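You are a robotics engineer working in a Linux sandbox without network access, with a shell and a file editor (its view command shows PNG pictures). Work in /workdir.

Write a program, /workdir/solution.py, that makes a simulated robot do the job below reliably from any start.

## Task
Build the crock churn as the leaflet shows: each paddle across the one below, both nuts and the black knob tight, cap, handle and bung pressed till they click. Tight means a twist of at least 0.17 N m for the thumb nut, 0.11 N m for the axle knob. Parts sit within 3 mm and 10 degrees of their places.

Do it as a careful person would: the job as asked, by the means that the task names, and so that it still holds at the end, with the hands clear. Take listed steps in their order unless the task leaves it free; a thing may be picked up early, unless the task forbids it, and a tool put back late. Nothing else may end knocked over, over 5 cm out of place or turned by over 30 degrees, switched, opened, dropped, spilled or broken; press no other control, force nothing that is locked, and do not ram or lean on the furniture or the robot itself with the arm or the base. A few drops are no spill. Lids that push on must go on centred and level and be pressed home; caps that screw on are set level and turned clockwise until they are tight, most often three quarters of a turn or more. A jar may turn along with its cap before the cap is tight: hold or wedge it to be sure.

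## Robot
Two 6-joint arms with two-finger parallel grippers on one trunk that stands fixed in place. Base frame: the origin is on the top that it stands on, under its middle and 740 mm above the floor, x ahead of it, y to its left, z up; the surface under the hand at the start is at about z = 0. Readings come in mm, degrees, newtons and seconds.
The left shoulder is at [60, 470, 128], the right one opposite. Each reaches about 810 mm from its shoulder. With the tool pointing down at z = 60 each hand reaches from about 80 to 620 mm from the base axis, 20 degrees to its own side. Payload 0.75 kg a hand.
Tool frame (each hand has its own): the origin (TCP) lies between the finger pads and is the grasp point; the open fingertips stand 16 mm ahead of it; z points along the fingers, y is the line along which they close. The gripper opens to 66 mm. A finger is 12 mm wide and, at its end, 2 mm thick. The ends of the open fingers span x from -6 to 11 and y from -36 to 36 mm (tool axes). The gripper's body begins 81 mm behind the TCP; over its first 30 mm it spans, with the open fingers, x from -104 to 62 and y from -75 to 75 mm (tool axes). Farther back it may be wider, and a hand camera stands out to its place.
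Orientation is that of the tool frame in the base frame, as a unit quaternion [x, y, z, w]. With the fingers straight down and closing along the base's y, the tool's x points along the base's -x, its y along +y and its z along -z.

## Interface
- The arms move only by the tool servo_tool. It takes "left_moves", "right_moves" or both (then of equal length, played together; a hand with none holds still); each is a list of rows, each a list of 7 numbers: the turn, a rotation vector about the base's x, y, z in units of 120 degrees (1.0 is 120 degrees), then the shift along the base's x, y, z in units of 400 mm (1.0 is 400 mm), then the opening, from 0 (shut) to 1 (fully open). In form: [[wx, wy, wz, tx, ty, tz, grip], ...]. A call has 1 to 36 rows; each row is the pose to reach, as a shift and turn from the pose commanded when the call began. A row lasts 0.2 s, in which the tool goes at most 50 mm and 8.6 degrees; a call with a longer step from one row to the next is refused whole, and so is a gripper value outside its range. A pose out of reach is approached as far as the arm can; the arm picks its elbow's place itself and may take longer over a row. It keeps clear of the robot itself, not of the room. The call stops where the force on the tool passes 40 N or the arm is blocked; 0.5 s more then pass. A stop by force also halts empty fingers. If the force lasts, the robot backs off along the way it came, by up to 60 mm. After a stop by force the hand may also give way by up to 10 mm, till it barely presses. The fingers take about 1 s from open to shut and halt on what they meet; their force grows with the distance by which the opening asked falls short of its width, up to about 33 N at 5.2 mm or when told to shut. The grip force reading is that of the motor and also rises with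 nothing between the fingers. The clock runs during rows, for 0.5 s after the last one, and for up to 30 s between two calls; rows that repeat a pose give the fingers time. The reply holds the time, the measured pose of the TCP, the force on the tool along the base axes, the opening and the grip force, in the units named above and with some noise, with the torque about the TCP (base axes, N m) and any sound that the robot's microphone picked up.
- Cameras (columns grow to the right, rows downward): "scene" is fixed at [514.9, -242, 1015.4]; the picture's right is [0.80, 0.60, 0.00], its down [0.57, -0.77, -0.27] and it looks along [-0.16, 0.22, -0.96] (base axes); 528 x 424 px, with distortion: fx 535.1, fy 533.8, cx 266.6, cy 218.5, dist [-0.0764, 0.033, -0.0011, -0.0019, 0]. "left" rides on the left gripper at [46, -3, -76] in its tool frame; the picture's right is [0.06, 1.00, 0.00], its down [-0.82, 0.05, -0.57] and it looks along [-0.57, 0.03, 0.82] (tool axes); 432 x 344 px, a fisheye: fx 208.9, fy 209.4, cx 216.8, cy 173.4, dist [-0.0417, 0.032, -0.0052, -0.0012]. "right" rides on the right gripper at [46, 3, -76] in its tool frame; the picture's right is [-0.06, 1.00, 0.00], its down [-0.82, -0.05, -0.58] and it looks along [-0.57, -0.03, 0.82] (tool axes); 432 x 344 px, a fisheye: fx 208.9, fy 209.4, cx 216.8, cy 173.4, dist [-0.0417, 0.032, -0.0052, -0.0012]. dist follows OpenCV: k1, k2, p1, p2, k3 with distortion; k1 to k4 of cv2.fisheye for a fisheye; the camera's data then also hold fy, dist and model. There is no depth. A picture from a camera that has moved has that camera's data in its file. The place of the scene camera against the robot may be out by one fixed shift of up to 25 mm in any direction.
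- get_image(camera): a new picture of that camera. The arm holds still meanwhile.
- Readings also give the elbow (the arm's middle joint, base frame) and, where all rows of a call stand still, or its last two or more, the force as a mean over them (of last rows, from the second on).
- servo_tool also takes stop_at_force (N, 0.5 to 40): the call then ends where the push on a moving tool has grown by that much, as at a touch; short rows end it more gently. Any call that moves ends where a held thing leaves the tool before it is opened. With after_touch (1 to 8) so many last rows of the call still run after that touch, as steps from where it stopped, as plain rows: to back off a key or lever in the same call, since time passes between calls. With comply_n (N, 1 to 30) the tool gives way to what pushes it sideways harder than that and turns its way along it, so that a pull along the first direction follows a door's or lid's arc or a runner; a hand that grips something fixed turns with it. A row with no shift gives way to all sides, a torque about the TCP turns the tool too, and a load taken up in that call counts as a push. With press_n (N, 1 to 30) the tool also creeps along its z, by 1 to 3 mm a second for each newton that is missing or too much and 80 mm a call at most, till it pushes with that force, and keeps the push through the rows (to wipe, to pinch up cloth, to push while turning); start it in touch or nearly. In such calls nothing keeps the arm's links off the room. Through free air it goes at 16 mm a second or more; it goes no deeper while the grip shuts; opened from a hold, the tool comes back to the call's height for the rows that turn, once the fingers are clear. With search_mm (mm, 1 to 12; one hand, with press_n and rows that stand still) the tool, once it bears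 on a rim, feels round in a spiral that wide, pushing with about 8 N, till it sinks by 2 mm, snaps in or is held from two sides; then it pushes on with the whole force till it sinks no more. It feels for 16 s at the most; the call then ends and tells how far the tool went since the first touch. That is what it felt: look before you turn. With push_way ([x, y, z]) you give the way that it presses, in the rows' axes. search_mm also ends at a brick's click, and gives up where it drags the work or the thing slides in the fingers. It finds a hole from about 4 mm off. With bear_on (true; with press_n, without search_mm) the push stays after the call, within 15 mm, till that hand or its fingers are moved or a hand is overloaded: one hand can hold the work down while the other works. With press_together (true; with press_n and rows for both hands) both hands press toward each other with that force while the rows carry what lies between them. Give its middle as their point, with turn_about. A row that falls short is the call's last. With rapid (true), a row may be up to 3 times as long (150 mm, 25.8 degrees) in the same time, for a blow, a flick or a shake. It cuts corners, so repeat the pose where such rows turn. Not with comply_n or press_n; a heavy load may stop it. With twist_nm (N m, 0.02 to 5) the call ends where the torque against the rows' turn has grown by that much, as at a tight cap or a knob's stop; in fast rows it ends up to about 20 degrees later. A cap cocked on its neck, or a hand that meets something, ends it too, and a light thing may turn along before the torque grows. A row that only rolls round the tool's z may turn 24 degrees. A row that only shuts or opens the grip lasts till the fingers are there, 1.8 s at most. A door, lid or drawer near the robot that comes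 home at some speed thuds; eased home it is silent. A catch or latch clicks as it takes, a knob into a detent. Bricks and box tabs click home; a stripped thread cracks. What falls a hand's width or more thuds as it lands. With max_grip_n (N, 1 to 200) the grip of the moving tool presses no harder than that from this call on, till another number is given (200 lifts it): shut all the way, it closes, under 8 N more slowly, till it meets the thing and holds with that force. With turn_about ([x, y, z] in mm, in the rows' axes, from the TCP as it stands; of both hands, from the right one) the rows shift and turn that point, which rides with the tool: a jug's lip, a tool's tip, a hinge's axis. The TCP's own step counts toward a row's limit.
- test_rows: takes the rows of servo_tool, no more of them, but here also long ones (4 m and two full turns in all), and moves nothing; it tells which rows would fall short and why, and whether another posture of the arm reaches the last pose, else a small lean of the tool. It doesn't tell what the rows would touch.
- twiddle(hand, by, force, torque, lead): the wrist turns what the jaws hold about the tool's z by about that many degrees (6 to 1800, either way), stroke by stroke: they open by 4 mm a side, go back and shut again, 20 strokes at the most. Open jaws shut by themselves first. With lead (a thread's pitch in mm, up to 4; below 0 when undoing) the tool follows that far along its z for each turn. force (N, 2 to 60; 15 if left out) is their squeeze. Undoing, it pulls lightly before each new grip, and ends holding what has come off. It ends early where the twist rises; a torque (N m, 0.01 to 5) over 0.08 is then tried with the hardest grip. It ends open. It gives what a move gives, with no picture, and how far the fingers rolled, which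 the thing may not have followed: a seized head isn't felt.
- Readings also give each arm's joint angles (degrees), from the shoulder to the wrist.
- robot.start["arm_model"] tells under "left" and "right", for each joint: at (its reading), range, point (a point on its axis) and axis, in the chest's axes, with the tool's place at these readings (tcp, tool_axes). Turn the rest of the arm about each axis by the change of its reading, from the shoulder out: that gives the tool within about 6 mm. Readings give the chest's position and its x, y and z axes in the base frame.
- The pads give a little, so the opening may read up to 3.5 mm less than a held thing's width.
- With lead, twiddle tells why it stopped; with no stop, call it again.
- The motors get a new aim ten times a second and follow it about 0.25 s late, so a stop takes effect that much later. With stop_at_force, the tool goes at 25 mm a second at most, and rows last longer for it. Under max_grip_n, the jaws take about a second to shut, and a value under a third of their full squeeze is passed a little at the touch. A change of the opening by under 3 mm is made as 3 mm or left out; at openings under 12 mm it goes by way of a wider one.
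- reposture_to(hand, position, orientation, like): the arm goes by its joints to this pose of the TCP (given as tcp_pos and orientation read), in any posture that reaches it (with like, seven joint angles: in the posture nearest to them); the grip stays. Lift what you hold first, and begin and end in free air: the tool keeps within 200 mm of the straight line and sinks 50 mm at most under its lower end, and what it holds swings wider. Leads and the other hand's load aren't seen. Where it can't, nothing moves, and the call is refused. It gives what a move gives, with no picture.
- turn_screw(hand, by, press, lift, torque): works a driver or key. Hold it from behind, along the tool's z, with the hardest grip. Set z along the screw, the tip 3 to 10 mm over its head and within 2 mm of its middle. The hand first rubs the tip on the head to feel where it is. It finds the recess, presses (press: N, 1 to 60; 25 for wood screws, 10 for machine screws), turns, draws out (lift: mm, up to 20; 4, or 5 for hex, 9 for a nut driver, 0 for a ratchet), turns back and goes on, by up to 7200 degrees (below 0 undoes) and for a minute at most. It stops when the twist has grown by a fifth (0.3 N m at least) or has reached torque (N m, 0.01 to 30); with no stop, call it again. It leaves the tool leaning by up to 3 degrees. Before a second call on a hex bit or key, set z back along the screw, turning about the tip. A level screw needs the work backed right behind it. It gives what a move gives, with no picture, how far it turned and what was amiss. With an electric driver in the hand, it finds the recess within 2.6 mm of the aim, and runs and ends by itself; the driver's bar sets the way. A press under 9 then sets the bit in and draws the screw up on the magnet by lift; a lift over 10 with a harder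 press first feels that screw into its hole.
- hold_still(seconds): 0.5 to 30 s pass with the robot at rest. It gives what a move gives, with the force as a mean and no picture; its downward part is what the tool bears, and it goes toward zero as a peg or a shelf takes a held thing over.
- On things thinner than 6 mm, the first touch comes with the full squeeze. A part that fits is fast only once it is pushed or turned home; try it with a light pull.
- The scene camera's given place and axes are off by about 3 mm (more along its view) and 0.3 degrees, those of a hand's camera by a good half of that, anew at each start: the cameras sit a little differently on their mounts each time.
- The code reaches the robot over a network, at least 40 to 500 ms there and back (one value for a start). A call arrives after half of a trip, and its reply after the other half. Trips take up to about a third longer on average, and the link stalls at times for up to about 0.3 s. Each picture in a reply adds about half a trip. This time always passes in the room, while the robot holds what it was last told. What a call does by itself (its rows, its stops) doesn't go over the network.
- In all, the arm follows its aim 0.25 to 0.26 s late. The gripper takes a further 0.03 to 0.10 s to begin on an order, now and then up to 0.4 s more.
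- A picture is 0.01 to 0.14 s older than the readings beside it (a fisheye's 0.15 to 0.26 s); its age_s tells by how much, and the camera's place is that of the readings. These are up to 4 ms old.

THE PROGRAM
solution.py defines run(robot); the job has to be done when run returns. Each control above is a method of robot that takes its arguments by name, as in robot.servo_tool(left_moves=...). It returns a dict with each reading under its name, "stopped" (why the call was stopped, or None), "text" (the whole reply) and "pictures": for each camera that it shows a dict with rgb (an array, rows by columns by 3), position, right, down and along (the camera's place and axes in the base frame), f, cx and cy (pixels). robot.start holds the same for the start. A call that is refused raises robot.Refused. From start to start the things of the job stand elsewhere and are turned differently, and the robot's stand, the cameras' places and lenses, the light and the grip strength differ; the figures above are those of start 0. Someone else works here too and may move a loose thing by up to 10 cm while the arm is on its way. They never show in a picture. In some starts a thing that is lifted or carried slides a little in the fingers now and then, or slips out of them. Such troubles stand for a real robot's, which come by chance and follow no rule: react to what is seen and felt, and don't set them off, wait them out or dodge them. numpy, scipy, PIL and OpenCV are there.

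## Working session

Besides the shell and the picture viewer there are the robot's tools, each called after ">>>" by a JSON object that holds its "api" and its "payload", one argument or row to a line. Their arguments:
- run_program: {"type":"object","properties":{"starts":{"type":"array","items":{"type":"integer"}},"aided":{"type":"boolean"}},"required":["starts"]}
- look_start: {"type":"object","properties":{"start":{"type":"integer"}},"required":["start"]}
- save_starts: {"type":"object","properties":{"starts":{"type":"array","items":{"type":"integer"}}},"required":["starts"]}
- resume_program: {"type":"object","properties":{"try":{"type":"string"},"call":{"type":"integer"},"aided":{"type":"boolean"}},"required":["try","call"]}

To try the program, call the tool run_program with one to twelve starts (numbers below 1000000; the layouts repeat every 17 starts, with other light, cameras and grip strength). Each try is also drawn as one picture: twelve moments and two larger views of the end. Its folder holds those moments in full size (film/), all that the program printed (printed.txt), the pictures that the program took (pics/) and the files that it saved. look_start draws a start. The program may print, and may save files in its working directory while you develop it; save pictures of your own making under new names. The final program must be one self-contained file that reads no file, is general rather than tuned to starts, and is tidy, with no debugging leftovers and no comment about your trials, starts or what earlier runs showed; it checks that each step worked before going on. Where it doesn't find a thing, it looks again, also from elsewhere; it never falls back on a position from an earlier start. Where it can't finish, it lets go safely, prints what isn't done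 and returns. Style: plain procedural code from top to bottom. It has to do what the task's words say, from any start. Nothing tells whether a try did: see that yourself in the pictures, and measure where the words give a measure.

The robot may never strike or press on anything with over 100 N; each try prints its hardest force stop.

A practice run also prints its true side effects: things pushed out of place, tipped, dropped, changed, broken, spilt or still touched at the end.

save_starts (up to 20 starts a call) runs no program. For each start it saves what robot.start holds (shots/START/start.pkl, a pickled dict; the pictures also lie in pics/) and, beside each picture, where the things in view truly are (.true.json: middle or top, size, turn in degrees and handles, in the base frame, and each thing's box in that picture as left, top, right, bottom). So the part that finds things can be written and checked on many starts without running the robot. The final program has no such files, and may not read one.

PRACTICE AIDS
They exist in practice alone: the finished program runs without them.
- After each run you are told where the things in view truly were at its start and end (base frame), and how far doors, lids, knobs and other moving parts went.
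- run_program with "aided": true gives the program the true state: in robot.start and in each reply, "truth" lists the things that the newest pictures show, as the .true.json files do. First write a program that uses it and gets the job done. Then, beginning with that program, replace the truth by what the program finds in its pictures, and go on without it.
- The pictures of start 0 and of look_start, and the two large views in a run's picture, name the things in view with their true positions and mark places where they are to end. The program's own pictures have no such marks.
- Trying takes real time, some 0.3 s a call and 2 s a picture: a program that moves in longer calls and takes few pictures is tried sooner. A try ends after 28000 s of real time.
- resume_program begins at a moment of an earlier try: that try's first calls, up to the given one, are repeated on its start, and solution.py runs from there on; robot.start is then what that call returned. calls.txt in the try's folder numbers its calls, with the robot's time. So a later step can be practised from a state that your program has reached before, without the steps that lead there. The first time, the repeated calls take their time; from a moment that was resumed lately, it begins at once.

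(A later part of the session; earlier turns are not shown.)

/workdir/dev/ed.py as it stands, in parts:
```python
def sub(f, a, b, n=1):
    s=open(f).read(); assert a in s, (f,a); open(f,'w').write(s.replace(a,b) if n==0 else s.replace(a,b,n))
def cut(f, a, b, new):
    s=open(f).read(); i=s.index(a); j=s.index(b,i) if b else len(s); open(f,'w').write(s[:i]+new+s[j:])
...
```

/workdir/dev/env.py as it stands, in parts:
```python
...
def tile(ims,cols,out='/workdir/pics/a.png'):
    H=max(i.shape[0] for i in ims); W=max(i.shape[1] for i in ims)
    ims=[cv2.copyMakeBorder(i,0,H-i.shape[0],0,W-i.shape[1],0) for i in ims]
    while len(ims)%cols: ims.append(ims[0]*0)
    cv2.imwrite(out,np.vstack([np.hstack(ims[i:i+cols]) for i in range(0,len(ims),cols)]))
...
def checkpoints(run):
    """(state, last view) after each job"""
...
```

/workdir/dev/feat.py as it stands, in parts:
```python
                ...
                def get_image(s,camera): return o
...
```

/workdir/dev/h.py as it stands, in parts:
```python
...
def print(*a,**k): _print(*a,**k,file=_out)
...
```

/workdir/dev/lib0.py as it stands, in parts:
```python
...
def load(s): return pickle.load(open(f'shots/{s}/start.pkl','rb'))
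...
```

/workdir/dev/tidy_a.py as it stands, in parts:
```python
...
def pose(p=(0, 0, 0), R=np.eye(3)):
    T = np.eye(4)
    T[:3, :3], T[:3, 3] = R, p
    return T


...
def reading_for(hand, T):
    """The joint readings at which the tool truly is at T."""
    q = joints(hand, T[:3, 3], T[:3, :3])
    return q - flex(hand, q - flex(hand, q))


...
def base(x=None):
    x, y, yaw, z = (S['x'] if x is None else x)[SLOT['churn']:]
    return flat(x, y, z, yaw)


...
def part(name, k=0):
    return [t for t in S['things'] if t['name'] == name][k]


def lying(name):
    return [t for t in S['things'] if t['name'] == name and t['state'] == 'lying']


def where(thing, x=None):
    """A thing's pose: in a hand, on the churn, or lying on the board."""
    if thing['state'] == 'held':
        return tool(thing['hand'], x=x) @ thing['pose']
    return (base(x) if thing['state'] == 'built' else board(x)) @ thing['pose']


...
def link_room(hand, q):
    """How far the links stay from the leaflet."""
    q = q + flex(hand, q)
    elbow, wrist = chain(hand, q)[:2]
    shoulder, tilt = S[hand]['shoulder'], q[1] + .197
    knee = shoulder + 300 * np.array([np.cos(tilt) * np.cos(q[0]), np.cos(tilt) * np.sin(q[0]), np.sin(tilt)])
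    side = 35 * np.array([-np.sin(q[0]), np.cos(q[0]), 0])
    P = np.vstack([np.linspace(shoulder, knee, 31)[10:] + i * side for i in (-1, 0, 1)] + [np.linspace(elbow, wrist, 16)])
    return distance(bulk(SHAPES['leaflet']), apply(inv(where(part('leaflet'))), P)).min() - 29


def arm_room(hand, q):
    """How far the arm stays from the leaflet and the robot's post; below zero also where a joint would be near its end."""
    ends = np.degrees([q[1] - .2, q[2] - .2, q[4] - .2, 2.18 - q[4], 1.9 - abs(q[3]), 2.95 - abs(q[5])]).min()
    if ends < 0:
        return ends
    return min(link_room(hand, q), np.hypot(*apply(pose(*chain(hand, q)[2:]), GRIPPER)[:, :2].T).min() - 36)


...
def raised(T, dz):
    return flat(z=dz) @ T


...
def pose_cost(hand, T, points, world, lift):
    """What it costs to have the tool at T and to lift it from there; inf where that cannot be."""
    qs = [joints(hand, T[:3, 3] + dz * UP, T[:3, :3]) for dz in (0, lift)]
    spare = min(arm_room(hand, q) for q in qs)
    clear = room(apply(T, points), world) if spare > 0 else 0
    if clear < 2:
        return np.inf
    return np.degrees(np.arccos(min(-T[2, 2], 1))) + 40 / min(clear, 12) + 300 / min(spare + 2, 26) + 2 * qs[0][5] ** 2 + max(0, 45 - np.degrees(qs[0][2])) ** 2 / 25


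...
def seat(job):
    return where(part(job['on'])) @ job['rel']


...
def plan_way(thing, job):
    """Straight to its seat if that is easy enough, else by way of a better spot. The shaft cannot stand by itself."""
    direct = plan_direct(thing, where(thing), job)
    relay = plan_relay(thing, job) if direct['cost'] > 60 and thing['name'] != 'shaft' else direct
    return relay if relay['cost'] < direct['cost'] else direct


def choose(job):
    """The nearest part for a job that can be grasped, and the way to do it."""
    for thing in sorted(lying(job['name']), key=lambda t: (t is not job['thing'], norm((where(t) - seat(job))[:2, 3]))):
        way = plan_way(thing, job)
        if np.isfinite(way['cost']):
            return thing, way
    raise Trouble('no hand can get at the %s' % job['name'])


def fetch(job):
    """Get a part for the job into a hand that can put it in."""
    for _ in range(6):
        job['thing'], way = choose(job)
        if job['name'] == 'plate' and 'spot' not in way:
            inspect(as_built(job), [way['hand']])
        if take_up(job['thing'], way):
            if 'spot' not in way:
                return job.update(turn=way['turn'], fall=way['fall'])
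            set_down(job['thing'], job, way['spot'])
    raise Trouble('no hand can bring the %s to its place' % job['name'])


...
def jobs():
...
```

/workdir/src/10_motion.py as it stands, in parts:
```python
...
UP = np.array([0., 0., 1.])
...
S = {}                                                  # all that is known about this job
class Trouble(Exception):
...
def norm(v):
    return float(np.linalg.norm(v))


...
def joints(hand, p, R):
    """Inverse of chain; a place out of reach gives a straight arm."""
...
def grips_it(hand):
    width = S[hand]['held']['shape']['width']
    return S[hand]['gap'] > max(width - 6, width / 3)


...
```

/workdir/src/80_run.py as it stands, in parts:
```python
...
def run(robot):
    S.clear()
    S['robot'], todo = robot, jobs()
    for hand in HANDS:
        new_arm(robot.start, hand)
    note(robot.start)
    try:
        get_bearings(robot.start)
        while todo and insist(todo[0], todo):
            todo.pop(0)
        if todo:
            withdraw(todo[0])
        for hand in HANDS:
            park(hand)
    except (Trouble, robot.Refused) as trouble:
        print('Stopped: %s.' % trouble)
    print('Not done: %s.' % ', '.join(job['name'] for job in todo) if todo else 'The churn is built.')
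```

```bash
cd /workdir; cat dev/env.py; cat dev/ed.py; cat dev/h.py | head -80; cat sum; cat show
```

```text
import pickle,glob,sys,json,time
for _f in sorted(glob.glob('/workdir/src/*.py')): exec(compile(open(_f).read(),_f,'exec'))
np.set_printoptions(suppress=True,precision=2,linewidth=200)
def loadrun(run):
    L=pickle.load(open(f'/workdir/runs/{run}/log.pkl','rb')); out=[]; last=None
    for i,(n,k,o) in enumerate(L):
        if 'left_tcp_pos' in o: last=o
        if n=='get_image':
            v=as_view(o['pictures'][k['camera']]); v.update(hand=k['camera'],reply=last,truth=o.get('truth'),call=i); out.append(v)
    return L,out
def zoom(rgb,box,sc):
    x0,y0,x1,y1=box
    return cv2.resize(rgb[y0:y1,x0:x1],None,fx=sc,fy=sc,interpolation=cv2.INTER_CUBIC)[...,::-1].copy()
def overlay(v,items,size=440,half=None,label=''):
    uvs=[seen_edges(v,it[0],it[1],it[2] if len(it)>2 else ())[1] for it in items]; uv=np.vstack(uvs)
    if len(uv)==0: uv=np.array([[216.,172]])
    c=(uv.min(0)+uv.max(0))/2; H,W=v['rgb'].shape[:2]; h=int(half or min(np.ptp(uv,axis=0).max()/2+10,H/2))
    x0=int(np.clip(c[0]-h,0,W-2*h)); y0=int(np.clip(c[1]-h,0,H-2*h)); sc=size/(2*h)
    im=zoom(v['rgb'],(x0,y0,x0+2*h,y0+2*h),sc)
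    for u,col in zip(uvs,[(0,255,0),(255,0,255),(255,255,0),(0,0,255)]*9):
        for a,b in u: cv2.circle(im,(int(round((a-x0+.5)*sc-.5)),int(round((b-y0+.5)*sc-.5))),1,col,-1)
    cv2.putText(im,label,(3,14),0,.5,(0,255,255),1)
    return im
def tile(ims,cols,out='/workdir/pics/a.png'):
    H=max(i.shape[0] for i in ims); W=max(i.shape[1] for i in ims)
    ims=[cv2.copyMakeBorder(i,0,H-i.shape[0],0,W-i.shape[1],0) for i in ims]
    while len(ims)%cols: ims.append(ims[0]*0)
    cv2.imwrite(out,np.vstack([np.hstack(ims[i:i+cols]) for i in range(0,len(ims),cols)]))
def tr(truth,name): return [t for t in truth if name in t['name']]
def tpose(t): return flat(t['centre'][0],t['centre'][1],t['foot_top_z'][0],np.radians(t['yaw']))
def bundle(make,par,free,items,reaches=(2.5,2,1.5,1.2,1.2),verbose=True):
    """items: [view,T,spread,prior]; fits dims and poses"""
    global shaded
    par=dict(par); par0=dict(par); real=shaded
    for reach in reaches:
        A=np.eye(len(free))*.3; b=np.array([par0[k]-par[k] for k in free])*.3; keep=[]
        for it in items:
            v,T,spread,prior=it
            eye=inv(T)[:3,3]; rec=[]
            def sh(s,P,e): rec.append(real(s,P,e)); return rec[-1]
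            shaded=sh; E=outline(make(par),eye); shaded=lambda s,P,e: rec[0]
            uv=pixels(v,apply(T,E[:,:3])); al=pixels(v,apply(T,E[:,:3]+.1*E[:,3:]))-uv; n=al[:,::-1]*(1,-1)/(np.linalg.norm(al,axis=1)[:,None]+1e-12)
            Jp=np.column_stack([((pixels(v,apply(T,outline(make({**par,k:par[k]+1e-6}),eye)[:,:3]))-uv)*n).sum(1)/1e-6 for k in free])
            shaded=real
            J=np.column_stack([((pixels(v,apply(nudged(T,d),E[:,:3]))-uv)*n).sum(1)/1e-3 for d in np.eye(6)*1e-3])
            ok=sample(v['clear'],uv,cv2.INTER_NEAREST)>0
            off,st=nearest_edges(v,uv,n,reach); w=ok*np.clip((st-5)/25,0,1)/(1+(off/(.3*reach))**2)/.25
            K=np.diag(1/np.square(spread)); H=J.T@(J*w[:,None])+K; g=J.T@(w*off)+K@apart(T,prior); X=J.T@(Jp*w[:,None])
            A+=Jp.T@(Jp*w[:,None])-X.T@np.linalg.solve(H,X); b+=Jp.T@(w*off)-X.T@np.linalg.solve(H,g); keep.append((H,g,X))
        d=np.linalg.solve(A,b)
        for k,x in zip(free,d): par[k]+=x
        for it,(H,g,X) in zip(items,keep): it[1]=nudged(it[1],np.linalg.solve(H,g-X@d))
    if verbose: print(' '.join('%s=%.2f(%.2f)'%(k,par[k],s) for k,s in zip(free,np.sqrt(np.diag(inv(A))))))
    return par
def loadfits(run):
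    L=pickle.load(open(f'/workdir/runs/{run}/log.pkl','rb')); F=pickle.load(open(f'/workdir/runs/{run}/fits.pkl','rb')); out=[]; views={}
    for f in F:
        if not f['name'] or not f['cam']: continue
        c=f['call']
        while f['cam'] not in L[c][2].get('pictures',{}): c-=1
        if c not in views:
            v=as_view(L[c][2]['pictures'][f['cam']]); v['clear']=np.unpackbits(f['clear'])[:v['clear'].size].reshape(v['clear'].shape); v['truth']=L[c][2].get('truth'); views[c]=v
        f['view']=views[c]; f['run']=run; f['others']=[(SHAPES[n],U) for n,U in f['others'] if n]; out.append(f)
    return L,out
def showfits(F,cols=5,size=380,half=None):
    tile([overlay(f['view'],[(SHAPES[f['name']],f['T'],f['others'])],size,half,'#%d %s %.2f'%(f['call'],f['name'],f['score'])) for f in F],cols)
def tcrop(L,c,name,size=330,mm=30,k=0):
    o=L[c][2]; cam=list(o['pictures'])[0]; pic=o['pictures'][cam]; t=[t for t in o.get('truth',[]) if name in t['name']]
    if len(t)<=k: return None
    X=apply(inv(camera_pose(pic)),t[k]['centre']); cx,cy=pixels(pic,X).round().astype(int); h=int(mm*pic['f']/norm(X))+8
    rgb=cv2.copyMakeBorder(pic['rgb'],200,200,200,200,0); x0,y0=cx-h+200,cy-h+200
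    im=zoom(rgb,(x0,y0,x0+2*h,y0+2*h),size/(2*h)); cv2.putText(im,str(c),(3,14),0,.5,(0,255,255),1); return im
def checkpoints(run):
    """(state, last view) after each job"""
    import re,os
    L=pickle.load(open(f'/workdir/runs/{run}/log.pkl','rb'))
    for m in re.finditer(r'CHECKPOINT (\w+) call (\d+)',open(f'/workdir/runs/{run}/trace.txt').read()):
        n=int(m[2]); r=L[n][2]; f='/workdir/ck/%.2f_%.1f_%.1f.pkl'%(r['time_s'],r['left_tcp_pos'][0],r['right_tcp_pos'][0])
        S.clear(); S.update(pickle.load(open(f,'rb')))
        for t in S['things']: t['shape']=SHAPES[t['name']]
        for j in S['todo']: j['finish']=globals()[j['finish']]
        o=L[n+1]; yield m[1],look(o[1]['camera'],o[2])
def loadpic(f):
    d=json.load(open(f[:-4]+'.json')); d['rgb']=cv2.imread(f)[...,::-1].copy(); return d
def sub(f, a, b, n=1):
    s=open(f).read(); assert a in s, (f,a); open(f,'w').write(s.replace(a,b) if n==0 else s.replace(a,b,n))
def cut(f, a, b, new):
    s=open(f).read(); i=s.index(a); j=s.index(b,i) if b else len(s); open(f,'w').write(s[:i]+new+s[j:])
m,v,sh,w,p,g,b=['/workdir/src/%s.py'%n for n in '10_motion 20_vision 30_shapes 40_world 50_plan 60_grasp 70_build'.split()]
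import traceback, glob
_out=open('trace.txt','w',buffering=1); _print=print
def print(*a,**k): _print(*a,**k,file=_out)
def now(): return S['reply']['time_s']
def B(T): 
    D=inv(base())@T; return '[%.1f %.1f %.1f | tilt %.1f %.1f yaw %.1f]'%(*D[:3,3],*np.degrees(D[:2,2]),np.degrees(yaw_of(D)))
def key(r): return '%.2f_%.1f_%.1f'%(r['time_s'],r['left_tcp_pos'][0],r['right_tcp_pos'][0])
def checkpoint(tag):
    note(S['robot'].hold_still(seconds=.5))
    d={k:v for k,v in S.items() if k not in('robot',)}
    pickle.dump(d,open('/workdir/ck/%s.pkl'%key(S['reply']),'wb')); print('== CHECKPOINT',tag,'call',S['calls0']+len(LOG)-1,'t',now()); dump()
def restore(robot):
    if robot.start['time_s']>0:
        num=lambda k:np.array([float(x) for x in k.split('_')]); me=num(key(robot.start))
        f=min(glob.glob('/workdir/ck/*.pkl'),key=lambda f:norm((num(os.path.basename(f)[:-4])-me)*(5,1,1))); print('restore',f,me)
        S.update(pickle.load(open(f,'rb')))
        for t in S['things']: t['shape']=SHAPES[t['name']]
        return True
def traced(name,show):
    f=globals()[name]
    def g(*a,**k):
        r=f(*a,**k)
        try: print('%6.1f #%d %s %s'%(now(),len(LOG)-1,name,show(r,*a,**k)))
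        except Exception as e: print(name,'?',repr(e))
        return r
    globals()[name]=g
def truths(name=None):
    for n,k,o in LOG[::-1]:
        if n=='get_image' and o.get('truth'):
            c=[t for t in o['truth'] if t['name']=='churn crock']
            if c: S['tc']=flat(*c[0]['centre'][:2],10,np.radians(c[0]['yaw']))
            if 'tc' not in S: return ''
            return '; '.join('%s %s yaw %.0f tilt %s z %s'%(NAMES[t['name']],apply(inv(S['tc']),t['centre'])[:2].round(1),wrap(t['yaw']-np.degrees(yaw_of(S['tc'])),360),t['tilt'],np.array(t['foot_top_z'])-10) for t in o['truth'] if t['name'] in NAMES and NAMES[t['name']]==name)
    return ''
def G_(T): 
    D=T@np.diag([1,-1,-1,1]); return '%s rot %s'%(T[:3,3].round(2),np.degrees(np.r_[D[:2,2],yaw_of(D)]).round(1))
def extra(r): return [l for l in r['text'].split('\n') if not l.startswith(('left_','right_','time_s','chest','truth')) and l.strip() and 'joints allow' not in l]
traced('see_lying',lambda r,v,t,*a:'%s %s %.2f %s'%(t['name'],r,t.get('score',0),B(where(t))))
traced('see_held',lambda r,v,t,*a:'%s %.2f %s gap %.1f'%(t['name'],r,G_(t['pose']),S[t['hand']]['gap']))
traced('see_landmark',lambda r,*a:'%.2f %s'%(r,np.r_[S['x'][24:26],np.degrees(S['x'][26]),S['x'][27]].round(1)))
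traced('see_built',lambda r,v,t,*a:'%s %.2f %s'%(t['name'],r,B(where(t))))
traced('settle',lambda r,h,T,p,*a:'askew %s'%(np.degrees(apart(tool(h,wrist_for(h,T,p)),T)[3:]).round(1)))
def held_(h):
    t=S[h]['held']; return B(where(t)) if t else 'tool '+B(tool(h))
def _dip(r,h,T,p,height=0.,*a,**k):
    q=S[h]['q'].copy(); q[1]=wrist_for(h,T,p)[1]; e=T[:3,:3].T@(apply(tool(h,q),p)-apply(T,p))
    return 'h %.1f at %.1f err %.2f %.2f -> %s Fz %.0f %s'%(height,(apply(tool(h),p)-apply(T,p))[2],e[0],e[1],held_(h),r[h+'_wrist_force'][2],extra(r) or '')
traced('dip',_dip)
traced('touch',lambda r,t,j,dx,dy:'%s %s %s -> %.1f (entry %.1f)'%(t['name'],dx,dy,r,j['entry']))
#traced('see_turn',lambda r,v,t:'%s %.2f %s TRUTH %s'%(t['name'],r,B(where(t)),truths(t['name'])))
traced('check',lambda r,t,j:'%s %s TRUTH %s'%(t['name'],r and '%.2f %s %s'%(r[0],r[1][:3].round(1),np.degrees(r[1][3:]).round(1)),truths(t['name'])))
def _go(r,h,T,*a,**k):
    t=S[h]['held']
    return '%s miss %s F %s %s %s'%(h,(inv(base())[:3,:3]@(tool(h)[:3,3]-T[:3,3])).round(1),r[h+'_wrist_force'],B(where(t)) if t else '',extra(r) or '')
traced('go',_go)
traced('travel',lambda r,h,T,*a,**k:'%s miss %s'%(h,(tool(h)[:3,3]-T[:3,3]).round(1)))
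traced('set_jaws',lambda r,h,g,**k:'%.1f -> %.1f %s'%(g,S[h]['gap'],extra(S['reply']) or ''))
traced('plan_direct',lambda r,*a:'%s %.0f'%(r.get('hand'),r['cost'])) if 0 else 0
def _roll(r,hand,by,*a,**k):
    R=S['reply']; arm=S[hand]
    return 'by %.0f roll %.1f Tz %.2f gap %.1f gf %.1f tool %s %s'%(by,np.degrees(arm['q'][5]),r,arm['gap'],R[hand+'_grip_force'],B(tool(hand)),extra(R) or '')
traced('roll',_roll)
_send=send
def send(hand,aims,grips=None,**k):
    r=_send(hand,aims,grips,**k)
    if 'press_n' in k: print('%6.1f #%d press %s %s F %s gap %.1f %s'%(now(),len(LOG)-1,k['press_n'],held_(hand),r[hand+'_wrist_force'],S[hand]['gap'],extra(r)))
    return r
traced('bear_down',lambda r,h,f:'%s %s F %s gap %.1f %s'%(f,held_(h),r[h+'_wrist_force'],S[h]['gap'],extra(r) or ''))
def begin(robot):
    robot=Spy(robot); S['robot']=robot; st=robot.start
    if restore(robot):
        S['calls0']=0; return
    for h in HANDS: new_arm(st,h)
    note(st); S['calls0']=0; S['done']=0
    start_filter(st); unfold(); look('scene'); world_from_truth(LOG[-1][2]['truth'])
FITS=[]
_fit=fit
def fit(view,shape,T,spread,others=(),*a,**k):
    r=_fit(view,shape,T,spread,others,*a,**k)
    nm=lambda s:([n for n,x in SHAPES.items() if x is s]+[None])[0]
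#!/usr/bin/env python
import sys,glob,re
for d in sorted(glob.glob('/workdir/runs/%s_start*'%sys.argv[1]),key=lambda d:int(d.split('start')[1])):
    t=0; out=[]; job=''
    for l in open(d+'/trace.txt'):
        m=re.match(r'\s*([\d.]+) #(\d+) ',l)
        if m: t=float(m[1]); c=m[2]
        if l.startswith('-----'): job=l.split()[1]
        if re.match(r'(<run_path>\.Trouble|\w*Error|TROUBLE|NOTHING)',l): out.append('[%s @%d] %s'%(job,t,l.strip().replace('<run_path>.Trouble: ','').replace('TROUBLE ','').replace('the ','')[:70]))
    print(d.split('/')[-1],'t=%d:'%t,'; '.join(out))
#!/bin/sh
# show RUN FROM TO : compact trace
grep -v "^ *File\|~~\|\^\^\|Traceback\|^    \|^$\|CHECKPOINT" runs/$1/trace.txt | awk -v a="$2" -v b="$3" '{t=$1+0; if(t>0) T=t; if(T>=a && T<=b) print}' | cut -c1-${4:-170}
```

```bash
cd /workdir; cat > solution.py <<'E'
def run(robot):
    s=robot.start
    print(s['text'][:1500])
    r=robot.get_image(camera='right')
    r=robot.get_image(camera='scene')
E
d=runs/036_start254; for f in 054 057 063 066; do python -c "
import json;d=json.load(open('$d/pics/${f}_right.json'));print('$f',{k:d[k] for k in d if k in('position','along','time_s')})"; done; grep -n "see_lying\|dip\|settle\|set_jaws\|plan_way\|see_held" runs/037_start254/trace.txt | head -14 | cut -c1-220; grep survey runs/037_start254/trace.txt | cut -c1-900
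```

```text
054 {'position': [158.1, -15.0, 227.4], 'along': [0.3946, 0.4435, -0.8047]}
057 {'position': [147.4, -24.7, 217.4], 'along': [0.4428, 0.4497, -0.7758]}
063 {'position': [149.6, -18.2, 209.6], 'along': [0.4373, 0.395, -0.8079]}
066 {'position': [284.7, -86.3, 294.4], 'along': [0.4692, 0.384, -0.7953]}
23:  73.7 #37 plan_way shaft right cost 33 
26: 113.6 #41 see_lying shaft True 0.51 [142.6 51.8 0.0 | tilt 0.0 0.0 yaw 169.5]
27: 113.6 #41 plan_way shaft right cost 34 
29: 117.5 #43 see_lying shaft True 0.78 [146.3 50.0 0.0 | tilt 0.0 0.0 yaw 177.1]
30: 121.8 #45 dip h 35.0 at 36.6 err 1.52 -1.47 -> tool [145.0 48.6 130.7 | tilt 2.0 -2.9 yaw 87.1] Fz -3 
31: 121.8 #45 settle askew [ 0.2 -0.3 -0. ]
32: 121.8 #46 see_lying shaft True 0.81 [146.0 49.5 0.0 | tilt 0.0 0.0 yaw 179.7]
33: 121.8 #46 settle askew [ 0.1 -0.1 -0. ]
34: 125.2 #47 dip h 0.0 at 1.3 err 0.47 0.06 -> tool [146.1 47.3 95.3 | tilt 0.2 -0.0 yaw 89.7] Fz -2 
35: 126.3 #48 set_jaws 0.0 -> 9.2 
37: 128.4 #50 see_held shaft 0.71 [ 2.36 -0.77 95.63] rot [ -0.5  -0.5 -90.5] gap 9.2
39: 132.3 #52 see_held shaft 0.66 [ 2.82 -0.82 95.7 ] rot [ -0.4  -0.6 -91. ] gap 9.2
41: 137.9 #54 dip h 8.0 at 9.8 err 1.10 -1.14 -> [-0.7 -0.7 31.8 | tilt -0.2 0.9 yaw 179.8] Fz -0 
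42: 137.9 #54 settle askew [ 0.2 -0.   0. ]
  73.7 #37 survey cpu 40 plate 0.76 [-241, 30, 12, 0] wheel 0.76 [269, 27, 0, 2] paddle 0.90 [-307, -85, 0, 180] paddle 0.90 [-181, -86, 0, 180] paddle 0.88 [-307, -147, 0, 180] paddle 0.85 [-180, -147, 0, 179] shaft 0.60 [151, 45, 0, 149] nut 0.80 [145, -141, 0, 180] nut 0.79 [207, -141, 0, 180] handle 0.71 [329, -143, 0, 180] cap 0.68 [207, -71, 0, 180] pinion 0.66 [145, -71, 0, 180] knob 0.79 [269, -143, 0, -135] bung 0.54 [299, -73, 0, -135]
```

>>> {"api": "resume_program", "payload": {
  "try": "036_start254",
  "call": 46,
  "aided": true
}}

```text
start 254: the program ran to its end; ended at 124 s after 2 calls; force stops 0; side effects: none; picture: runs/038_start254/film.png
truly, at the start (base frame, mm): churn crock middle [322.0, -60.0, 62.0], turned 135.0 degrees; dasher shaft middle [184.0, 7.0, 64.0], turned 135.0 degrees; churn paddle middle [598.0, -216.0, 17.0], turned 135.0 degrees; churn paddle middle [509.0, -127.0, 17.0], turned 135.0 degrees; churn paddle middle [641.0, -172.0, 17.0], turned 135.0 degrees; churn paddle middle [553.0, -83.0, 17.0], turned 135.0 degrees; gear plate middle [470.0, -251.0, 42.0], turned 135.0 degrees; brass pinion middle [269.0, 92.0, 16.0], turned 135.0 degrees; crank wheel middle [110.0, 110.0, 21.0], turned 135.0 degrees; thumb nut middle [318.0, 141.0, 16.0], turned 135.0 degrees; thumb nut middle [274.0, 185.0, 16.0], turned 135.0 degrees; shaft cap middle [225.0, 136.0, 17.0], turned 135.0 degrees; axle knob middle [230.0, 230.0, 16.0], turned 135.0 degrees; crank handle middle [187.0, 272.0, 35.0], turned 135.0 degrees; cork bung middle [159.0, 202.0, 21.0], turned 135.0 degrees; crock churn leaflet middle [169.0, -236.0, 133.0], turned 135.0 degrees
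truly, at the end (base frame, mm): churn crock middle [322.0, -60.0, 62.0], turned 135.0 degrees; dasher shaft middle [184.0, 7.0, 64.0], turned 135.0 degrees; churn paddle middle [598.0, -216.0, 17.0], turned 135.0 degrees; churn paddle middle [509.0, -127.0, 17.0], turned 135.0 degrees; churn paddle middle [641.0, -172.0, 17.0], turned 135.0 degrees; churn paddle middle [553.0, -83.0, 17.0], turned 135.0 degrees; gear plate middle [470.0, -251.0, 42.0], turned 135.0 degrees; brass pinion middle [269.0, 92.0, 16.0], turned 135.0 degrees; crank wheel middle [110.0, 110.0, 21.0], turned 135.0 degrees; thumb nut middle [318.0, 141.0, 16.0], turned 135.0 degrees; thumb nut middle [274.0, 185.0, 16.0], turned 135.0 degrees; shaft cap middle [225.0, 136.0, 17.0], turned 135.0 degrees; axle knob middle [230.0, 230.0, 16.0], turned 135.0 degrees; crank handle middle [187.0, 272.0, 35.0], turned 135.0 degrees; cork bung middle [159.0, 202.0, 21.0], turned 135.0 degrees; crock churn board middle [350.0, -32.0, 13.0], turned 135.0 degrees
time_s: 123.0
left_tcp_pos: [374.7, 491.0, 298.3]
left_orientation: [0.021, 1.0, -0.02, 0.008]
left_wrist_force: [-1.9, -0.6, -1.6]
left_wrist_torque: [0.02, -0.07, 0.01]
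left_finger_gap: 66.1
left_grip_force: 0.0
left_joint angles: [-5.3, -7.4, 0.0, 85.0, 2.4, 101.8, -7.2]
left_elbow: [79.9, 472.0, 433.0]
right_tcp_pos: [184.0, 15.2, 107.6]
right_orientation: [-0.389, 0.921, 0.01, 0.009]
right_wrist_force: [0.9, 2.7, 2.5]
right_wrist_torque: [0.0, 0.1, 0.05]
right_finger_gap: 28.1
right_grip_force: 0.0
right_joint angles: [75.7, 29.6, 0.0, 70.4, 0.0, 78.5, 29.8]
right_elbow: [108.9, -275.9, 359.1]
right joints allow a turn about the tool's z of: [140.0, -200.0]
chest position: [-0.1, 0.0, 128.0]
chest axes: [[1.0, 0.0, 0.0], [0.0, 1.0, 0.0], [0.0, 0.0, 1.0]]
```

```bash
cd /workdir; ls runs/038_start254/pics; python - <<'E'
exec(open('dev/env.py').read())
import glob
a=[cv2.imread(f) for f in ['runs/036_start254/pics/054_right.png','runs/036_start254/pics/057_right.png']+sorted(glob.glob('runs/038_start254/pics/*right.png'))[-1:]+['runs/036_start254/pics/063_right.png']]
L=pickle.load(open('runs/037_start254/log.pkl','rb'))
for i in (43,46,50):
    a.append(L[i][2]['pictures']['right']['rgb'][...,::-1].copy())
for i in range(44,50): print(i,L[i][0],L[i][2].get('right_tcp_pos'),L[i][2].get('right_finger_gap'))
tile([cv2.resize(x,None,fx=1.1,fy=1.1) for x in a],4)
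E
```

```text
062_right.json
062_right.png
063_scene.json
063_scene.png
44 servo_tool [184.2, 14.7, 148.7] 28.1
45 servo_tool [183.0, 12.3, 142.6] 28.1
46 get_image None None
47 servo_tool [183.2, 14.1, 107.4] 28.1
48 servo_tool [182.8, 14.6, 107.6] 9.2
49 servo_tool [183.0, 14.4, 133.1] 9.2
```

View /workdir/pics/a.png

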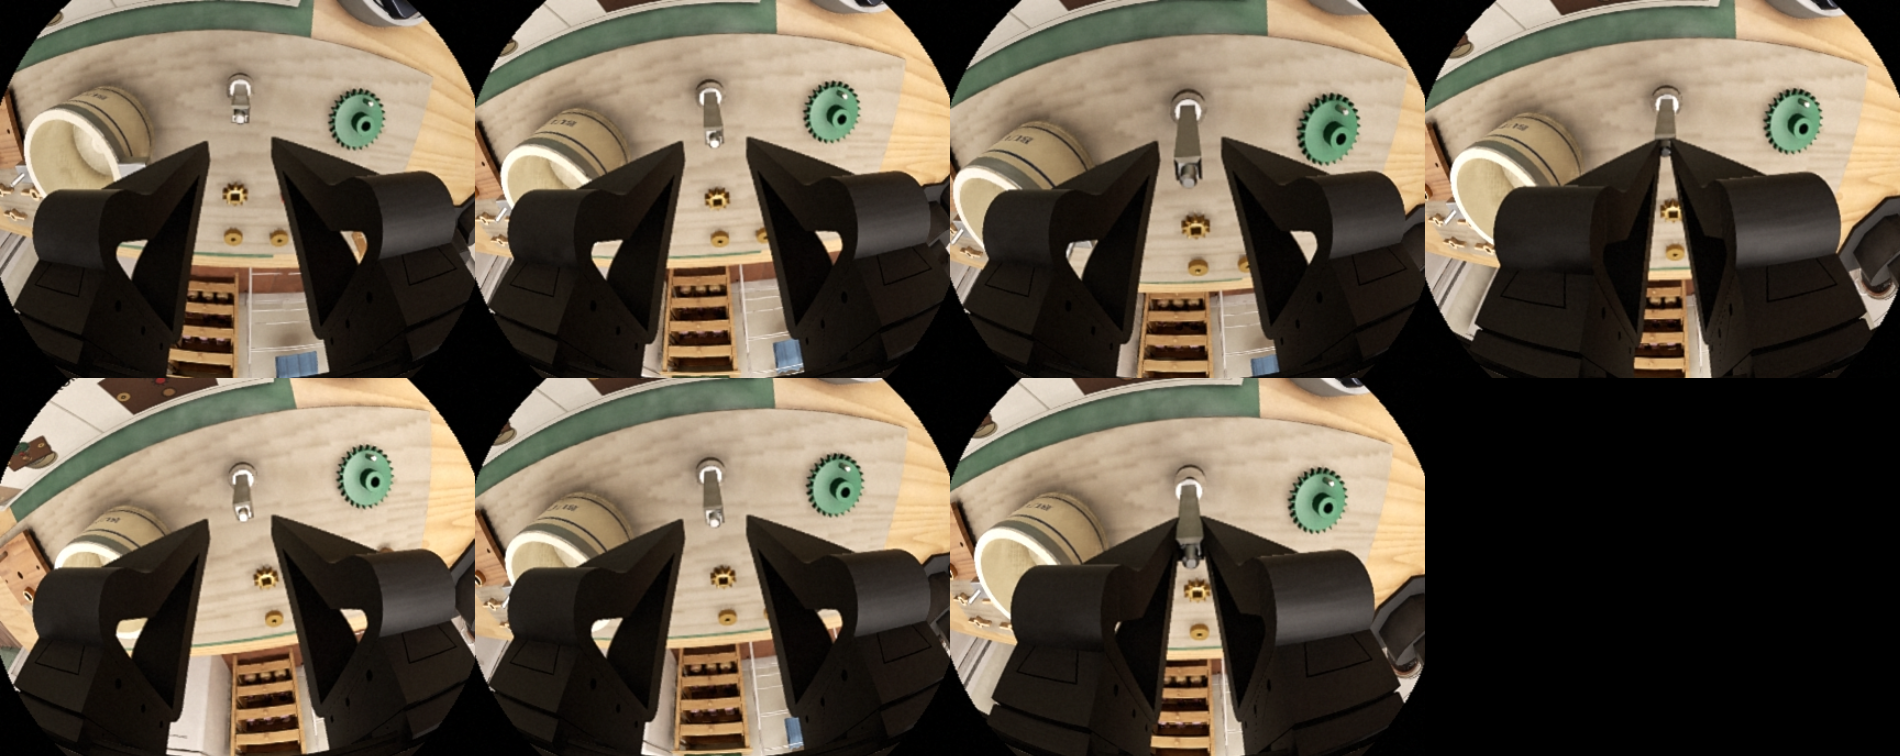

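```bash
cd /workdir; cat > solution.py <<'E'
def run(robot):
    s=robot.start
    print([l for l in s['text'].split('\n') if l.startswith(('right_tcp','right_finger','right_grip','right_wrist_f')) or not l.startswith(('left','right','chest'))][:12])
E
```

```text
(no output)
```

>>> {"api": "resume_program", "payload": {
  "try": "036_start254",
  "call": 47
}}

```text
start 254: the program ran to its end; ended at 124 s after 0 calls; force stops 0; side effects: cc shaft is still touched; picture: runs/039_start254/film.png
truly, at the start (base frame, mm): churn crock middle [322.0, -60.0, 62.0], turned 135.0 degrees; dasher shaft middle [184.0, 7.0, 64.0], turned 135.0 degrees; churn paddle middle [598.0, -216.0, 17.0], turned 135.0 degrees; churn paddle middle [509.0, -127.0, 17.0], turned 135.0 degrees; churn paddle middle [641.0, -172.0, 17.0], turned 135.0 degrees; churn paddle middle [553.0, -83.0, 17.0], turned 135.0 degrees; gear plate middle [470.0, -251.0, 42.0], turned 135.0 degrees; brass pinion middle [269.0, 92.0, 16.0], turned 135.0 degrees; crank wheel middle [110.0, 110.0, 21.0], turned 135.0 degrees; thumb nut middle [318.0, 141.0, 16.0], turned 135.0 degrees; thumb nut middle [274.0, 185.0, 16.0], turned 135.0 degrees; shaft cap middle [225.0, 136.0, 17.0], turned 135.0 degrees; axle knob middle [230.0, 230.0, 16.0], turned 135.0 degrees; crank handle middle [187.0, 272.0, 35.0], turned 135.0 degrees; cork bung middle [159.0, 202.0, 21.0], turned 135.0 degrees; crock churn leaflet middle [169.0, -236.0, 133.0], turned 135.0 degrees
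truly, at the end (base frame, mm): churn crock middle [322.0, -60.0, 62.0], turned 135.0 degrees; dasher shaft middle [184.0, 7.0, 64.0], turned 135.0 degrees; churn paddle middle [598.0, -216.0, 17.0], turned 135.0 degrees; churn paddle middle [509.0, -127.0, 17.0], turned 135.0 degrees; churn paddle middle [641.0, -172.0, 17.0], turned 135.0 degrees; churn paddle middle [553.0, -83.0, 17.0], turned 135.0 degrees; gear plate middle [470.0, -251.0, 42.0], turned 135.0 degrees; brass pinion middle [269.0, 92.0, 16.0], turned 135.0 degrees; crank wheel middle [110.0, 110.0, 21.0], turned 135.0 degrees; thumb nut middle [318.0, 141.0, 16.0], turned 135.0 degrees; thumb nut middle [274.0, 185.0, 16.0], turned 135.0 degrees; shaft cap middle [225.0, 136.0, 17.0], turned 135.0 degrees; axle knob middle [230.0, 230.0, 16.0], turned 135.0 degrees; crank handle middle [187.0, 272.0, 35.0], turned 135.0 degrees; cork bung middle [159.0, 202.0, 21.0], turned 135.0 degrees; crock churn board middle [350.0, -32.0, 13.0], turned 135.0 degrees
['time_s: 124.3', 'right_tcp_pos: [184.3, 15.8, 107.7]', 'right_wrist_force: [2.9, 6.1, 3.0]', 'right_finger_gap: 9.2', 'right_grip_force: 32.9']
```

>>> {"api": "resume_program", "payload": {
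  "try": "036_start254",
  "call": 48
}}

```text
start 254: the program ran to its end; ended at 127 s after 0 calls; force stops 0; side effects: cc shaft is still touched; picture: runs/040_start254/film.png
truly, at the start (base frame, mm): churn crock middle [322.0, -60.0, 62.0], turned 135.0 degrees; dasher shaft middle [184.0, 7.0, 64.0], turned 135.0 degrees; churn paddle middle [598.0, -216.0, 17.0], turned 135.0 degrees; churn paddle middle [509.0, -127.0, 17.0], turned 135.0 degrees; churn paddle middle [641.0, -172.0, 17.0], turned 135.0 degrees; churn paddle middle [553.0, -83.0, 17.0], turned 135.0 degrees; gear plate middle [470.0, -251.0, 42.0], turned 135.0 degrees; brass pinion middle [269.0, 92.0, 16.0], turned 135.0 degrees; crank wheel middle [110.0, 110.0, 21.0], turned 135.0 degrees; thumb nut middle [318.0, 141.0, 16.0], turned 135.0 degrees; thumb nut middle [274.0, 185.0, 16.0], turned 135.0 degrees; shaft cap middle [225.0, 136.0, 17.0], turned 135.0 degrees; axle knob middle [230.0, 230.0, 16.0], turned 135.0 degrees; crank handle middle [187.0, 272.0, 35.0], turned 135.0 degrees; cork bung middle [159.0, 202.0, 21.0], turned 135.0 degrees; crock churn leaflet middle [169.0, -236.0, 133.0], turned 135.0 degrees
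truly, at the end (base frame, mm): churn crock middle [322.0, -60.0, 62.0], turned 135.0 degrees; dasher shaft middle [184.0, 5.0, 90.0], turned 135.0 degrees; churn paddle middle [598.0, -216.0, 17.0], turned 135.0 degrees; churn paddle middle [509.0, -127.0, 17.0], turned 135.0 degrees; churn paddle middle [641.0, -172.0, 17.0], turned 135.0 degrees; churn paddle middle [553.0, -83.0, 17.0], turned 135.0 degrees; gear plate middle [470.0, -251.0, 42.0], turned 135.0 degrees; brass pinion middle [269.0, 92.0, 16.0], turned 135.0 degrees; crank wheel middle [110.0, 110.0, 21.0], turned 135.0 degrees; thumb nut middle [318.0, 141.0, 16.0], turned 135.0 degrees; thumb nut middle [274.0, 185.0, 16.0], turned 135.0 degrees; shaft cap middle [225.0, 136.0, 17.0], turned 135.0 degrees; axle knob middle [230.0, 230.0, 16.0], turned 135.0 degrees; crank handle middle [187.0, 272.0, 35.0], turned 135.0 degrees; cork bung middle [159.0, 202.0, 21.0], turned 135.0 degrees; crock churn board middle [350.0, -32.0, 13.0], turned 135.0 degrees
['time_s: 126.4', 'right_tcp_pos: [184.6, 13.0, 133.9]', 'right_wrist_force: [1.9, 7.0, -0.4]', 'right_finger_gap: 9.2', 'right_grip_force: 32.9']
```

```bash
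cd /workdir; cp -r src dev/src_old9; grep -h "see_held" runs/03[0-7]*/trace.txt | awk '{n=$4; g=$NF; k=n" "int(g); c[k]++} END{for(k in c) print k, c[k]}' | sort -k1,1 -k2,2n | tr '\n' ';'; echo; grep -n "link_room\|arm_room" src/*.py | cut -c1-170
```

```text
bung 22 142;cap 16 132;cap 17 27;handle 14 91;handle 15 56;handle 16 3;knob 22 30;knob 23 209;knob 24 12;nut 22 163;nut 23 174;nut 24 5;paddle 22 724;paddle 23 37;pinion 26 19;pinion 27 149;plate 24 144;plate 25 9;shaft 9 117;wheel 19 35;wheel 20 116;wheel 21 2;
src/50_plan.py:68:def link_room(hand, q):
src/50_plan.py:79:def arm_room(hand, q):
src/50_plan.py:84:    return min(link_room(hand, q), np.hypot(*apply(pose(*chain(hand, q)[2:]), GRIPPER)[:, :2].T).min() - 36)
src/50_plan.py:89:    if min(link_room(hand, q) for q in path) < min(-2, link_room(hand, S[hand]['q']) - 2):
src/50_plan.py:96:    return arm_room(hand, q) > 0
src/50_plan.py:147:    spare = min(16, arm_room(hand, arm['q']), arm_room(hand, reading_for(hand, T))) - 1
src/50_plan.py:152:        if (room(P, world) > max(need, min(18, height / 6)) and min(arm_room(hand, q) for q in across) > spare
src/60_grasp.py:20:    spare = min(arm_room(hand, q) for q in qs)
```

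```bash
cd /workdir; python - <<'E'
exec(open('/workdir/dev/ed.py').read())
sub(m,"max(width - 6, width / 3)","max(width - 6, .6 * width)")
sub(p,'''    """How far the links stay from the leaflet."""''','''    """How far the links stay from the leaflet, beyond a margin of which the slack is given up."""''')
sub(p,".min() - 29\n",".min() - 29 + S['slack']\n")
sub(p,'''    q = joints(hand, T[:3, 3], T[:3, :3])
    return arm_room(hand, q) > 0''','''    return arm_room(hand, reading_for(hand, T)) > 0''')
sub(g,"qs = [joints(hand, T[:3, 3] + dz * UP, T[:3, :3]) for dz in (0, lift)]","qs = [reading_for(hand, raised(T, dz)) for dz in (0, lift)]")
cut(b,"def choose(job):","def fetch(job):",'''def choose(job):
    """The nearest part for a job that can be grasped, and the way to do it; at need, closer past the leaflet."""
    things = sorted(lying(job['name']), key=lambda t: (t is not job['thing'], norm((where(t) - seat(job))[:2, 3])))
    for slack, thing in product((0, 5, 10, 15), things):
        S['slack'] = slack
        way = plan_way(thing, job)
        if np.isfinite(way['cost']):
            return thing, way
    S['slack'] = 0
    raise Trouble('no hand can get at the %s' % job['name'])


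''')
sub('/workdir/src/80_run.py',"    S['robot'], todo = robot, jobs()\n","    S.update(robot=robot, slack=0)\n    todo = jobs()\n")
E
cat > /tmp/t1.py <<'E'
exec(open('/workdir/dev/env.py').read())
run=sys.argv[1]
for name,view in checkpoints(run):
    S['slack']=0
    if name=='paddle' and len(lying('paddle'))==1:
        job=S['todo'][0]; t=lying('paddle')[0]
        print(run,where(t)[:3,3].round(0),'leaflet',(inv(base())@where(part('leaflet')))[:3,3].round(1),np.degrees(S['x'][9:18]).round(1))
        L0=part('leaflet')['pose'].copy(); P0=t['pose'].copy()
        for dl,dp in (((0,0,0),(0,0,0)),((0,0,6),(0,0,0)),((0,0,12),(0,0,0)),((0,0,20),(0,0,0)),((0,0,0),(8,0,0)),((0,0,0),(8,-8,0))):
            part('leaflet')['pose']=pose(dl)@L0; t['pose']=pose(dp)@P0; t0=time.time(); job['costs']={}
            try:
                _,way=choose(job); T=where(t)@inv(way['grasp'])
                print(dl,dp,'slack',S['slack'],way['hand'],'cost %.0f'%way['cost'],'gap',way['gap'],'lean %.0f'%np.degrees(np.arccos(-T[2,2])),'room %.1f'%(link_room(way['hand'],reading_for(way['hand'],T))-S['slack']),'%.1fs'%(time.time()-t0))
            except Trouble as e: print(dl,dp,e,'%.1fs'%(time.time()-t0))
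E
python /tmp/t1.py 037_start259; python /tmp/t1.py 037_start254
```

```text
037_start259 [ 634. -174.   10.] leaflet [-18.  233.9 -10. ] [-0.3  0.3  0.4  0.4  1.5 -1.5 -0.   0.2  0. ]
(0, 0, 0) (0, 0, 0) slack 0 right cost 172 gap 66 lean 51 room 5.4 1.3s
(0, 0, 6) (0, 0, 0) slack 0 right cost 216 gap 66 lean 54 room 1.8 1.3s
(0, 0, 12) (0, 0, 0) slack 5 right cost 199 gap 66 lean 51 room -2.5 2.6s
(0, 0, 20) (0, 0, 0) slack 10 right cost 203 gap 66 lean 54 room -7.4 3.9s
(0, 0, 0) (8, 0, 0) slack 0 right cost 217 gap 66 lean 54 room 1.6 1.2s
(0, 0, 0) (8, -8, 0) slack 0 right cost 184 gap 66 lean 51 room 3.7 1.3s
037_start254 [ 639. -169.    8.] leaflet [-14.9 230.7 -10. ] [ 0.2 -0.7 -0.3  0.3  0.9  0.6 -0.6  0.7 -0.6]
(0, 0, 0) (0, 0, 0) slack 0 right cost 152 gap 66 lean 48 room 9.2 1.3s
(0, 0, 6) (0, 0, 0) slack 0 right cost 165 gap 66 lean 48 room 5.5 1.3s
(0, 0, 12) (0, 0, 0) slack 0 right cost 200 gap 66 lean 54 room 2.8 1.3s
(0, 0, 20) (0, 0, 0) slack 5 right cost 200 gap 66 lean 54 room -2.2 2.7s
(0, 0, 0) (8, 0, 0) slack 0 right cost 167 gap 66 lean 51 room 5.9 1.3s
(0, 0, 0) (8, -8, 0) slack 0 right cost 156 gap 66 lean 48 room 7.6 1.4s
```

```bash
cd /workdir; cat src/*.py > solution.py; python -m py_compile solution.py && cp solution.py dev/tidy_b.py; python -m pyflakes solution.py 2>&1 | head; diff dev/tidy_a.py solution.py
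```

```text
python3.13: No module named pyflakes
100c100
<     return S[hand]['gap'] > max(width - 6, width / 3)
---
>     return S[hand]['gap'] > max(width - 6, .6 * width)
763c763
<     """How far the links stay from the leaflet."""
---
>     """How far the links stay from the leaflet, beyond a margin of which the slack is given up."""
770c770
<     return distance(bulk(SHAPES['leaflet']), apply(inv(where(part('leaflet'))), P)).min() - 29
---
>     return distance(bulk(SHAPES['leaflet']), apply(inv(where(part('leaflet'))), P)).min() - 29 + S['slack']
789,790c789
<     q = joints(hand, T[:3, 3], T[:3, :3])
<     return arm_room(hand, q) > 0
---
>     return arm_room(hand, reading_for(hand, T)) > 0
953c952
<     qs = [joints(hand, T[:3, 3] + dz * UP, T[:3, :3]) for dz in (0, lift)]
---
>     qs = [reading_for(hand, raised(T, dz)) for dz in (0, lift)]
1408,1409c1407,1410
<     """The nearest part for a job that can be grasped, and the way to do it."""
<     for thing in sorted(lying(job['name']), key=lambda t: (t is not job['thing'], norm((where(t) - seat(job))[:2, 3]))):
---
>     """The nearest part for a job that can be grasped, and the way to do it; at need, closer past the leaflet."""
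>     things = sorted(lying(job['name']), key=lambda t: (t is not job['thing'], norm((where(t) - seat(job))[:2, 3])))
>     for slack, thing in product((0, 5, 10, 15), things):
>         S['slack'] = slack
1412a1414
>     S['slack'] = 0
1827c1829,1830
<     S['robot'], todo = robot, jobs()
---
>     S.update(robot=robot, slack=0)
>     todo = jobs()
```

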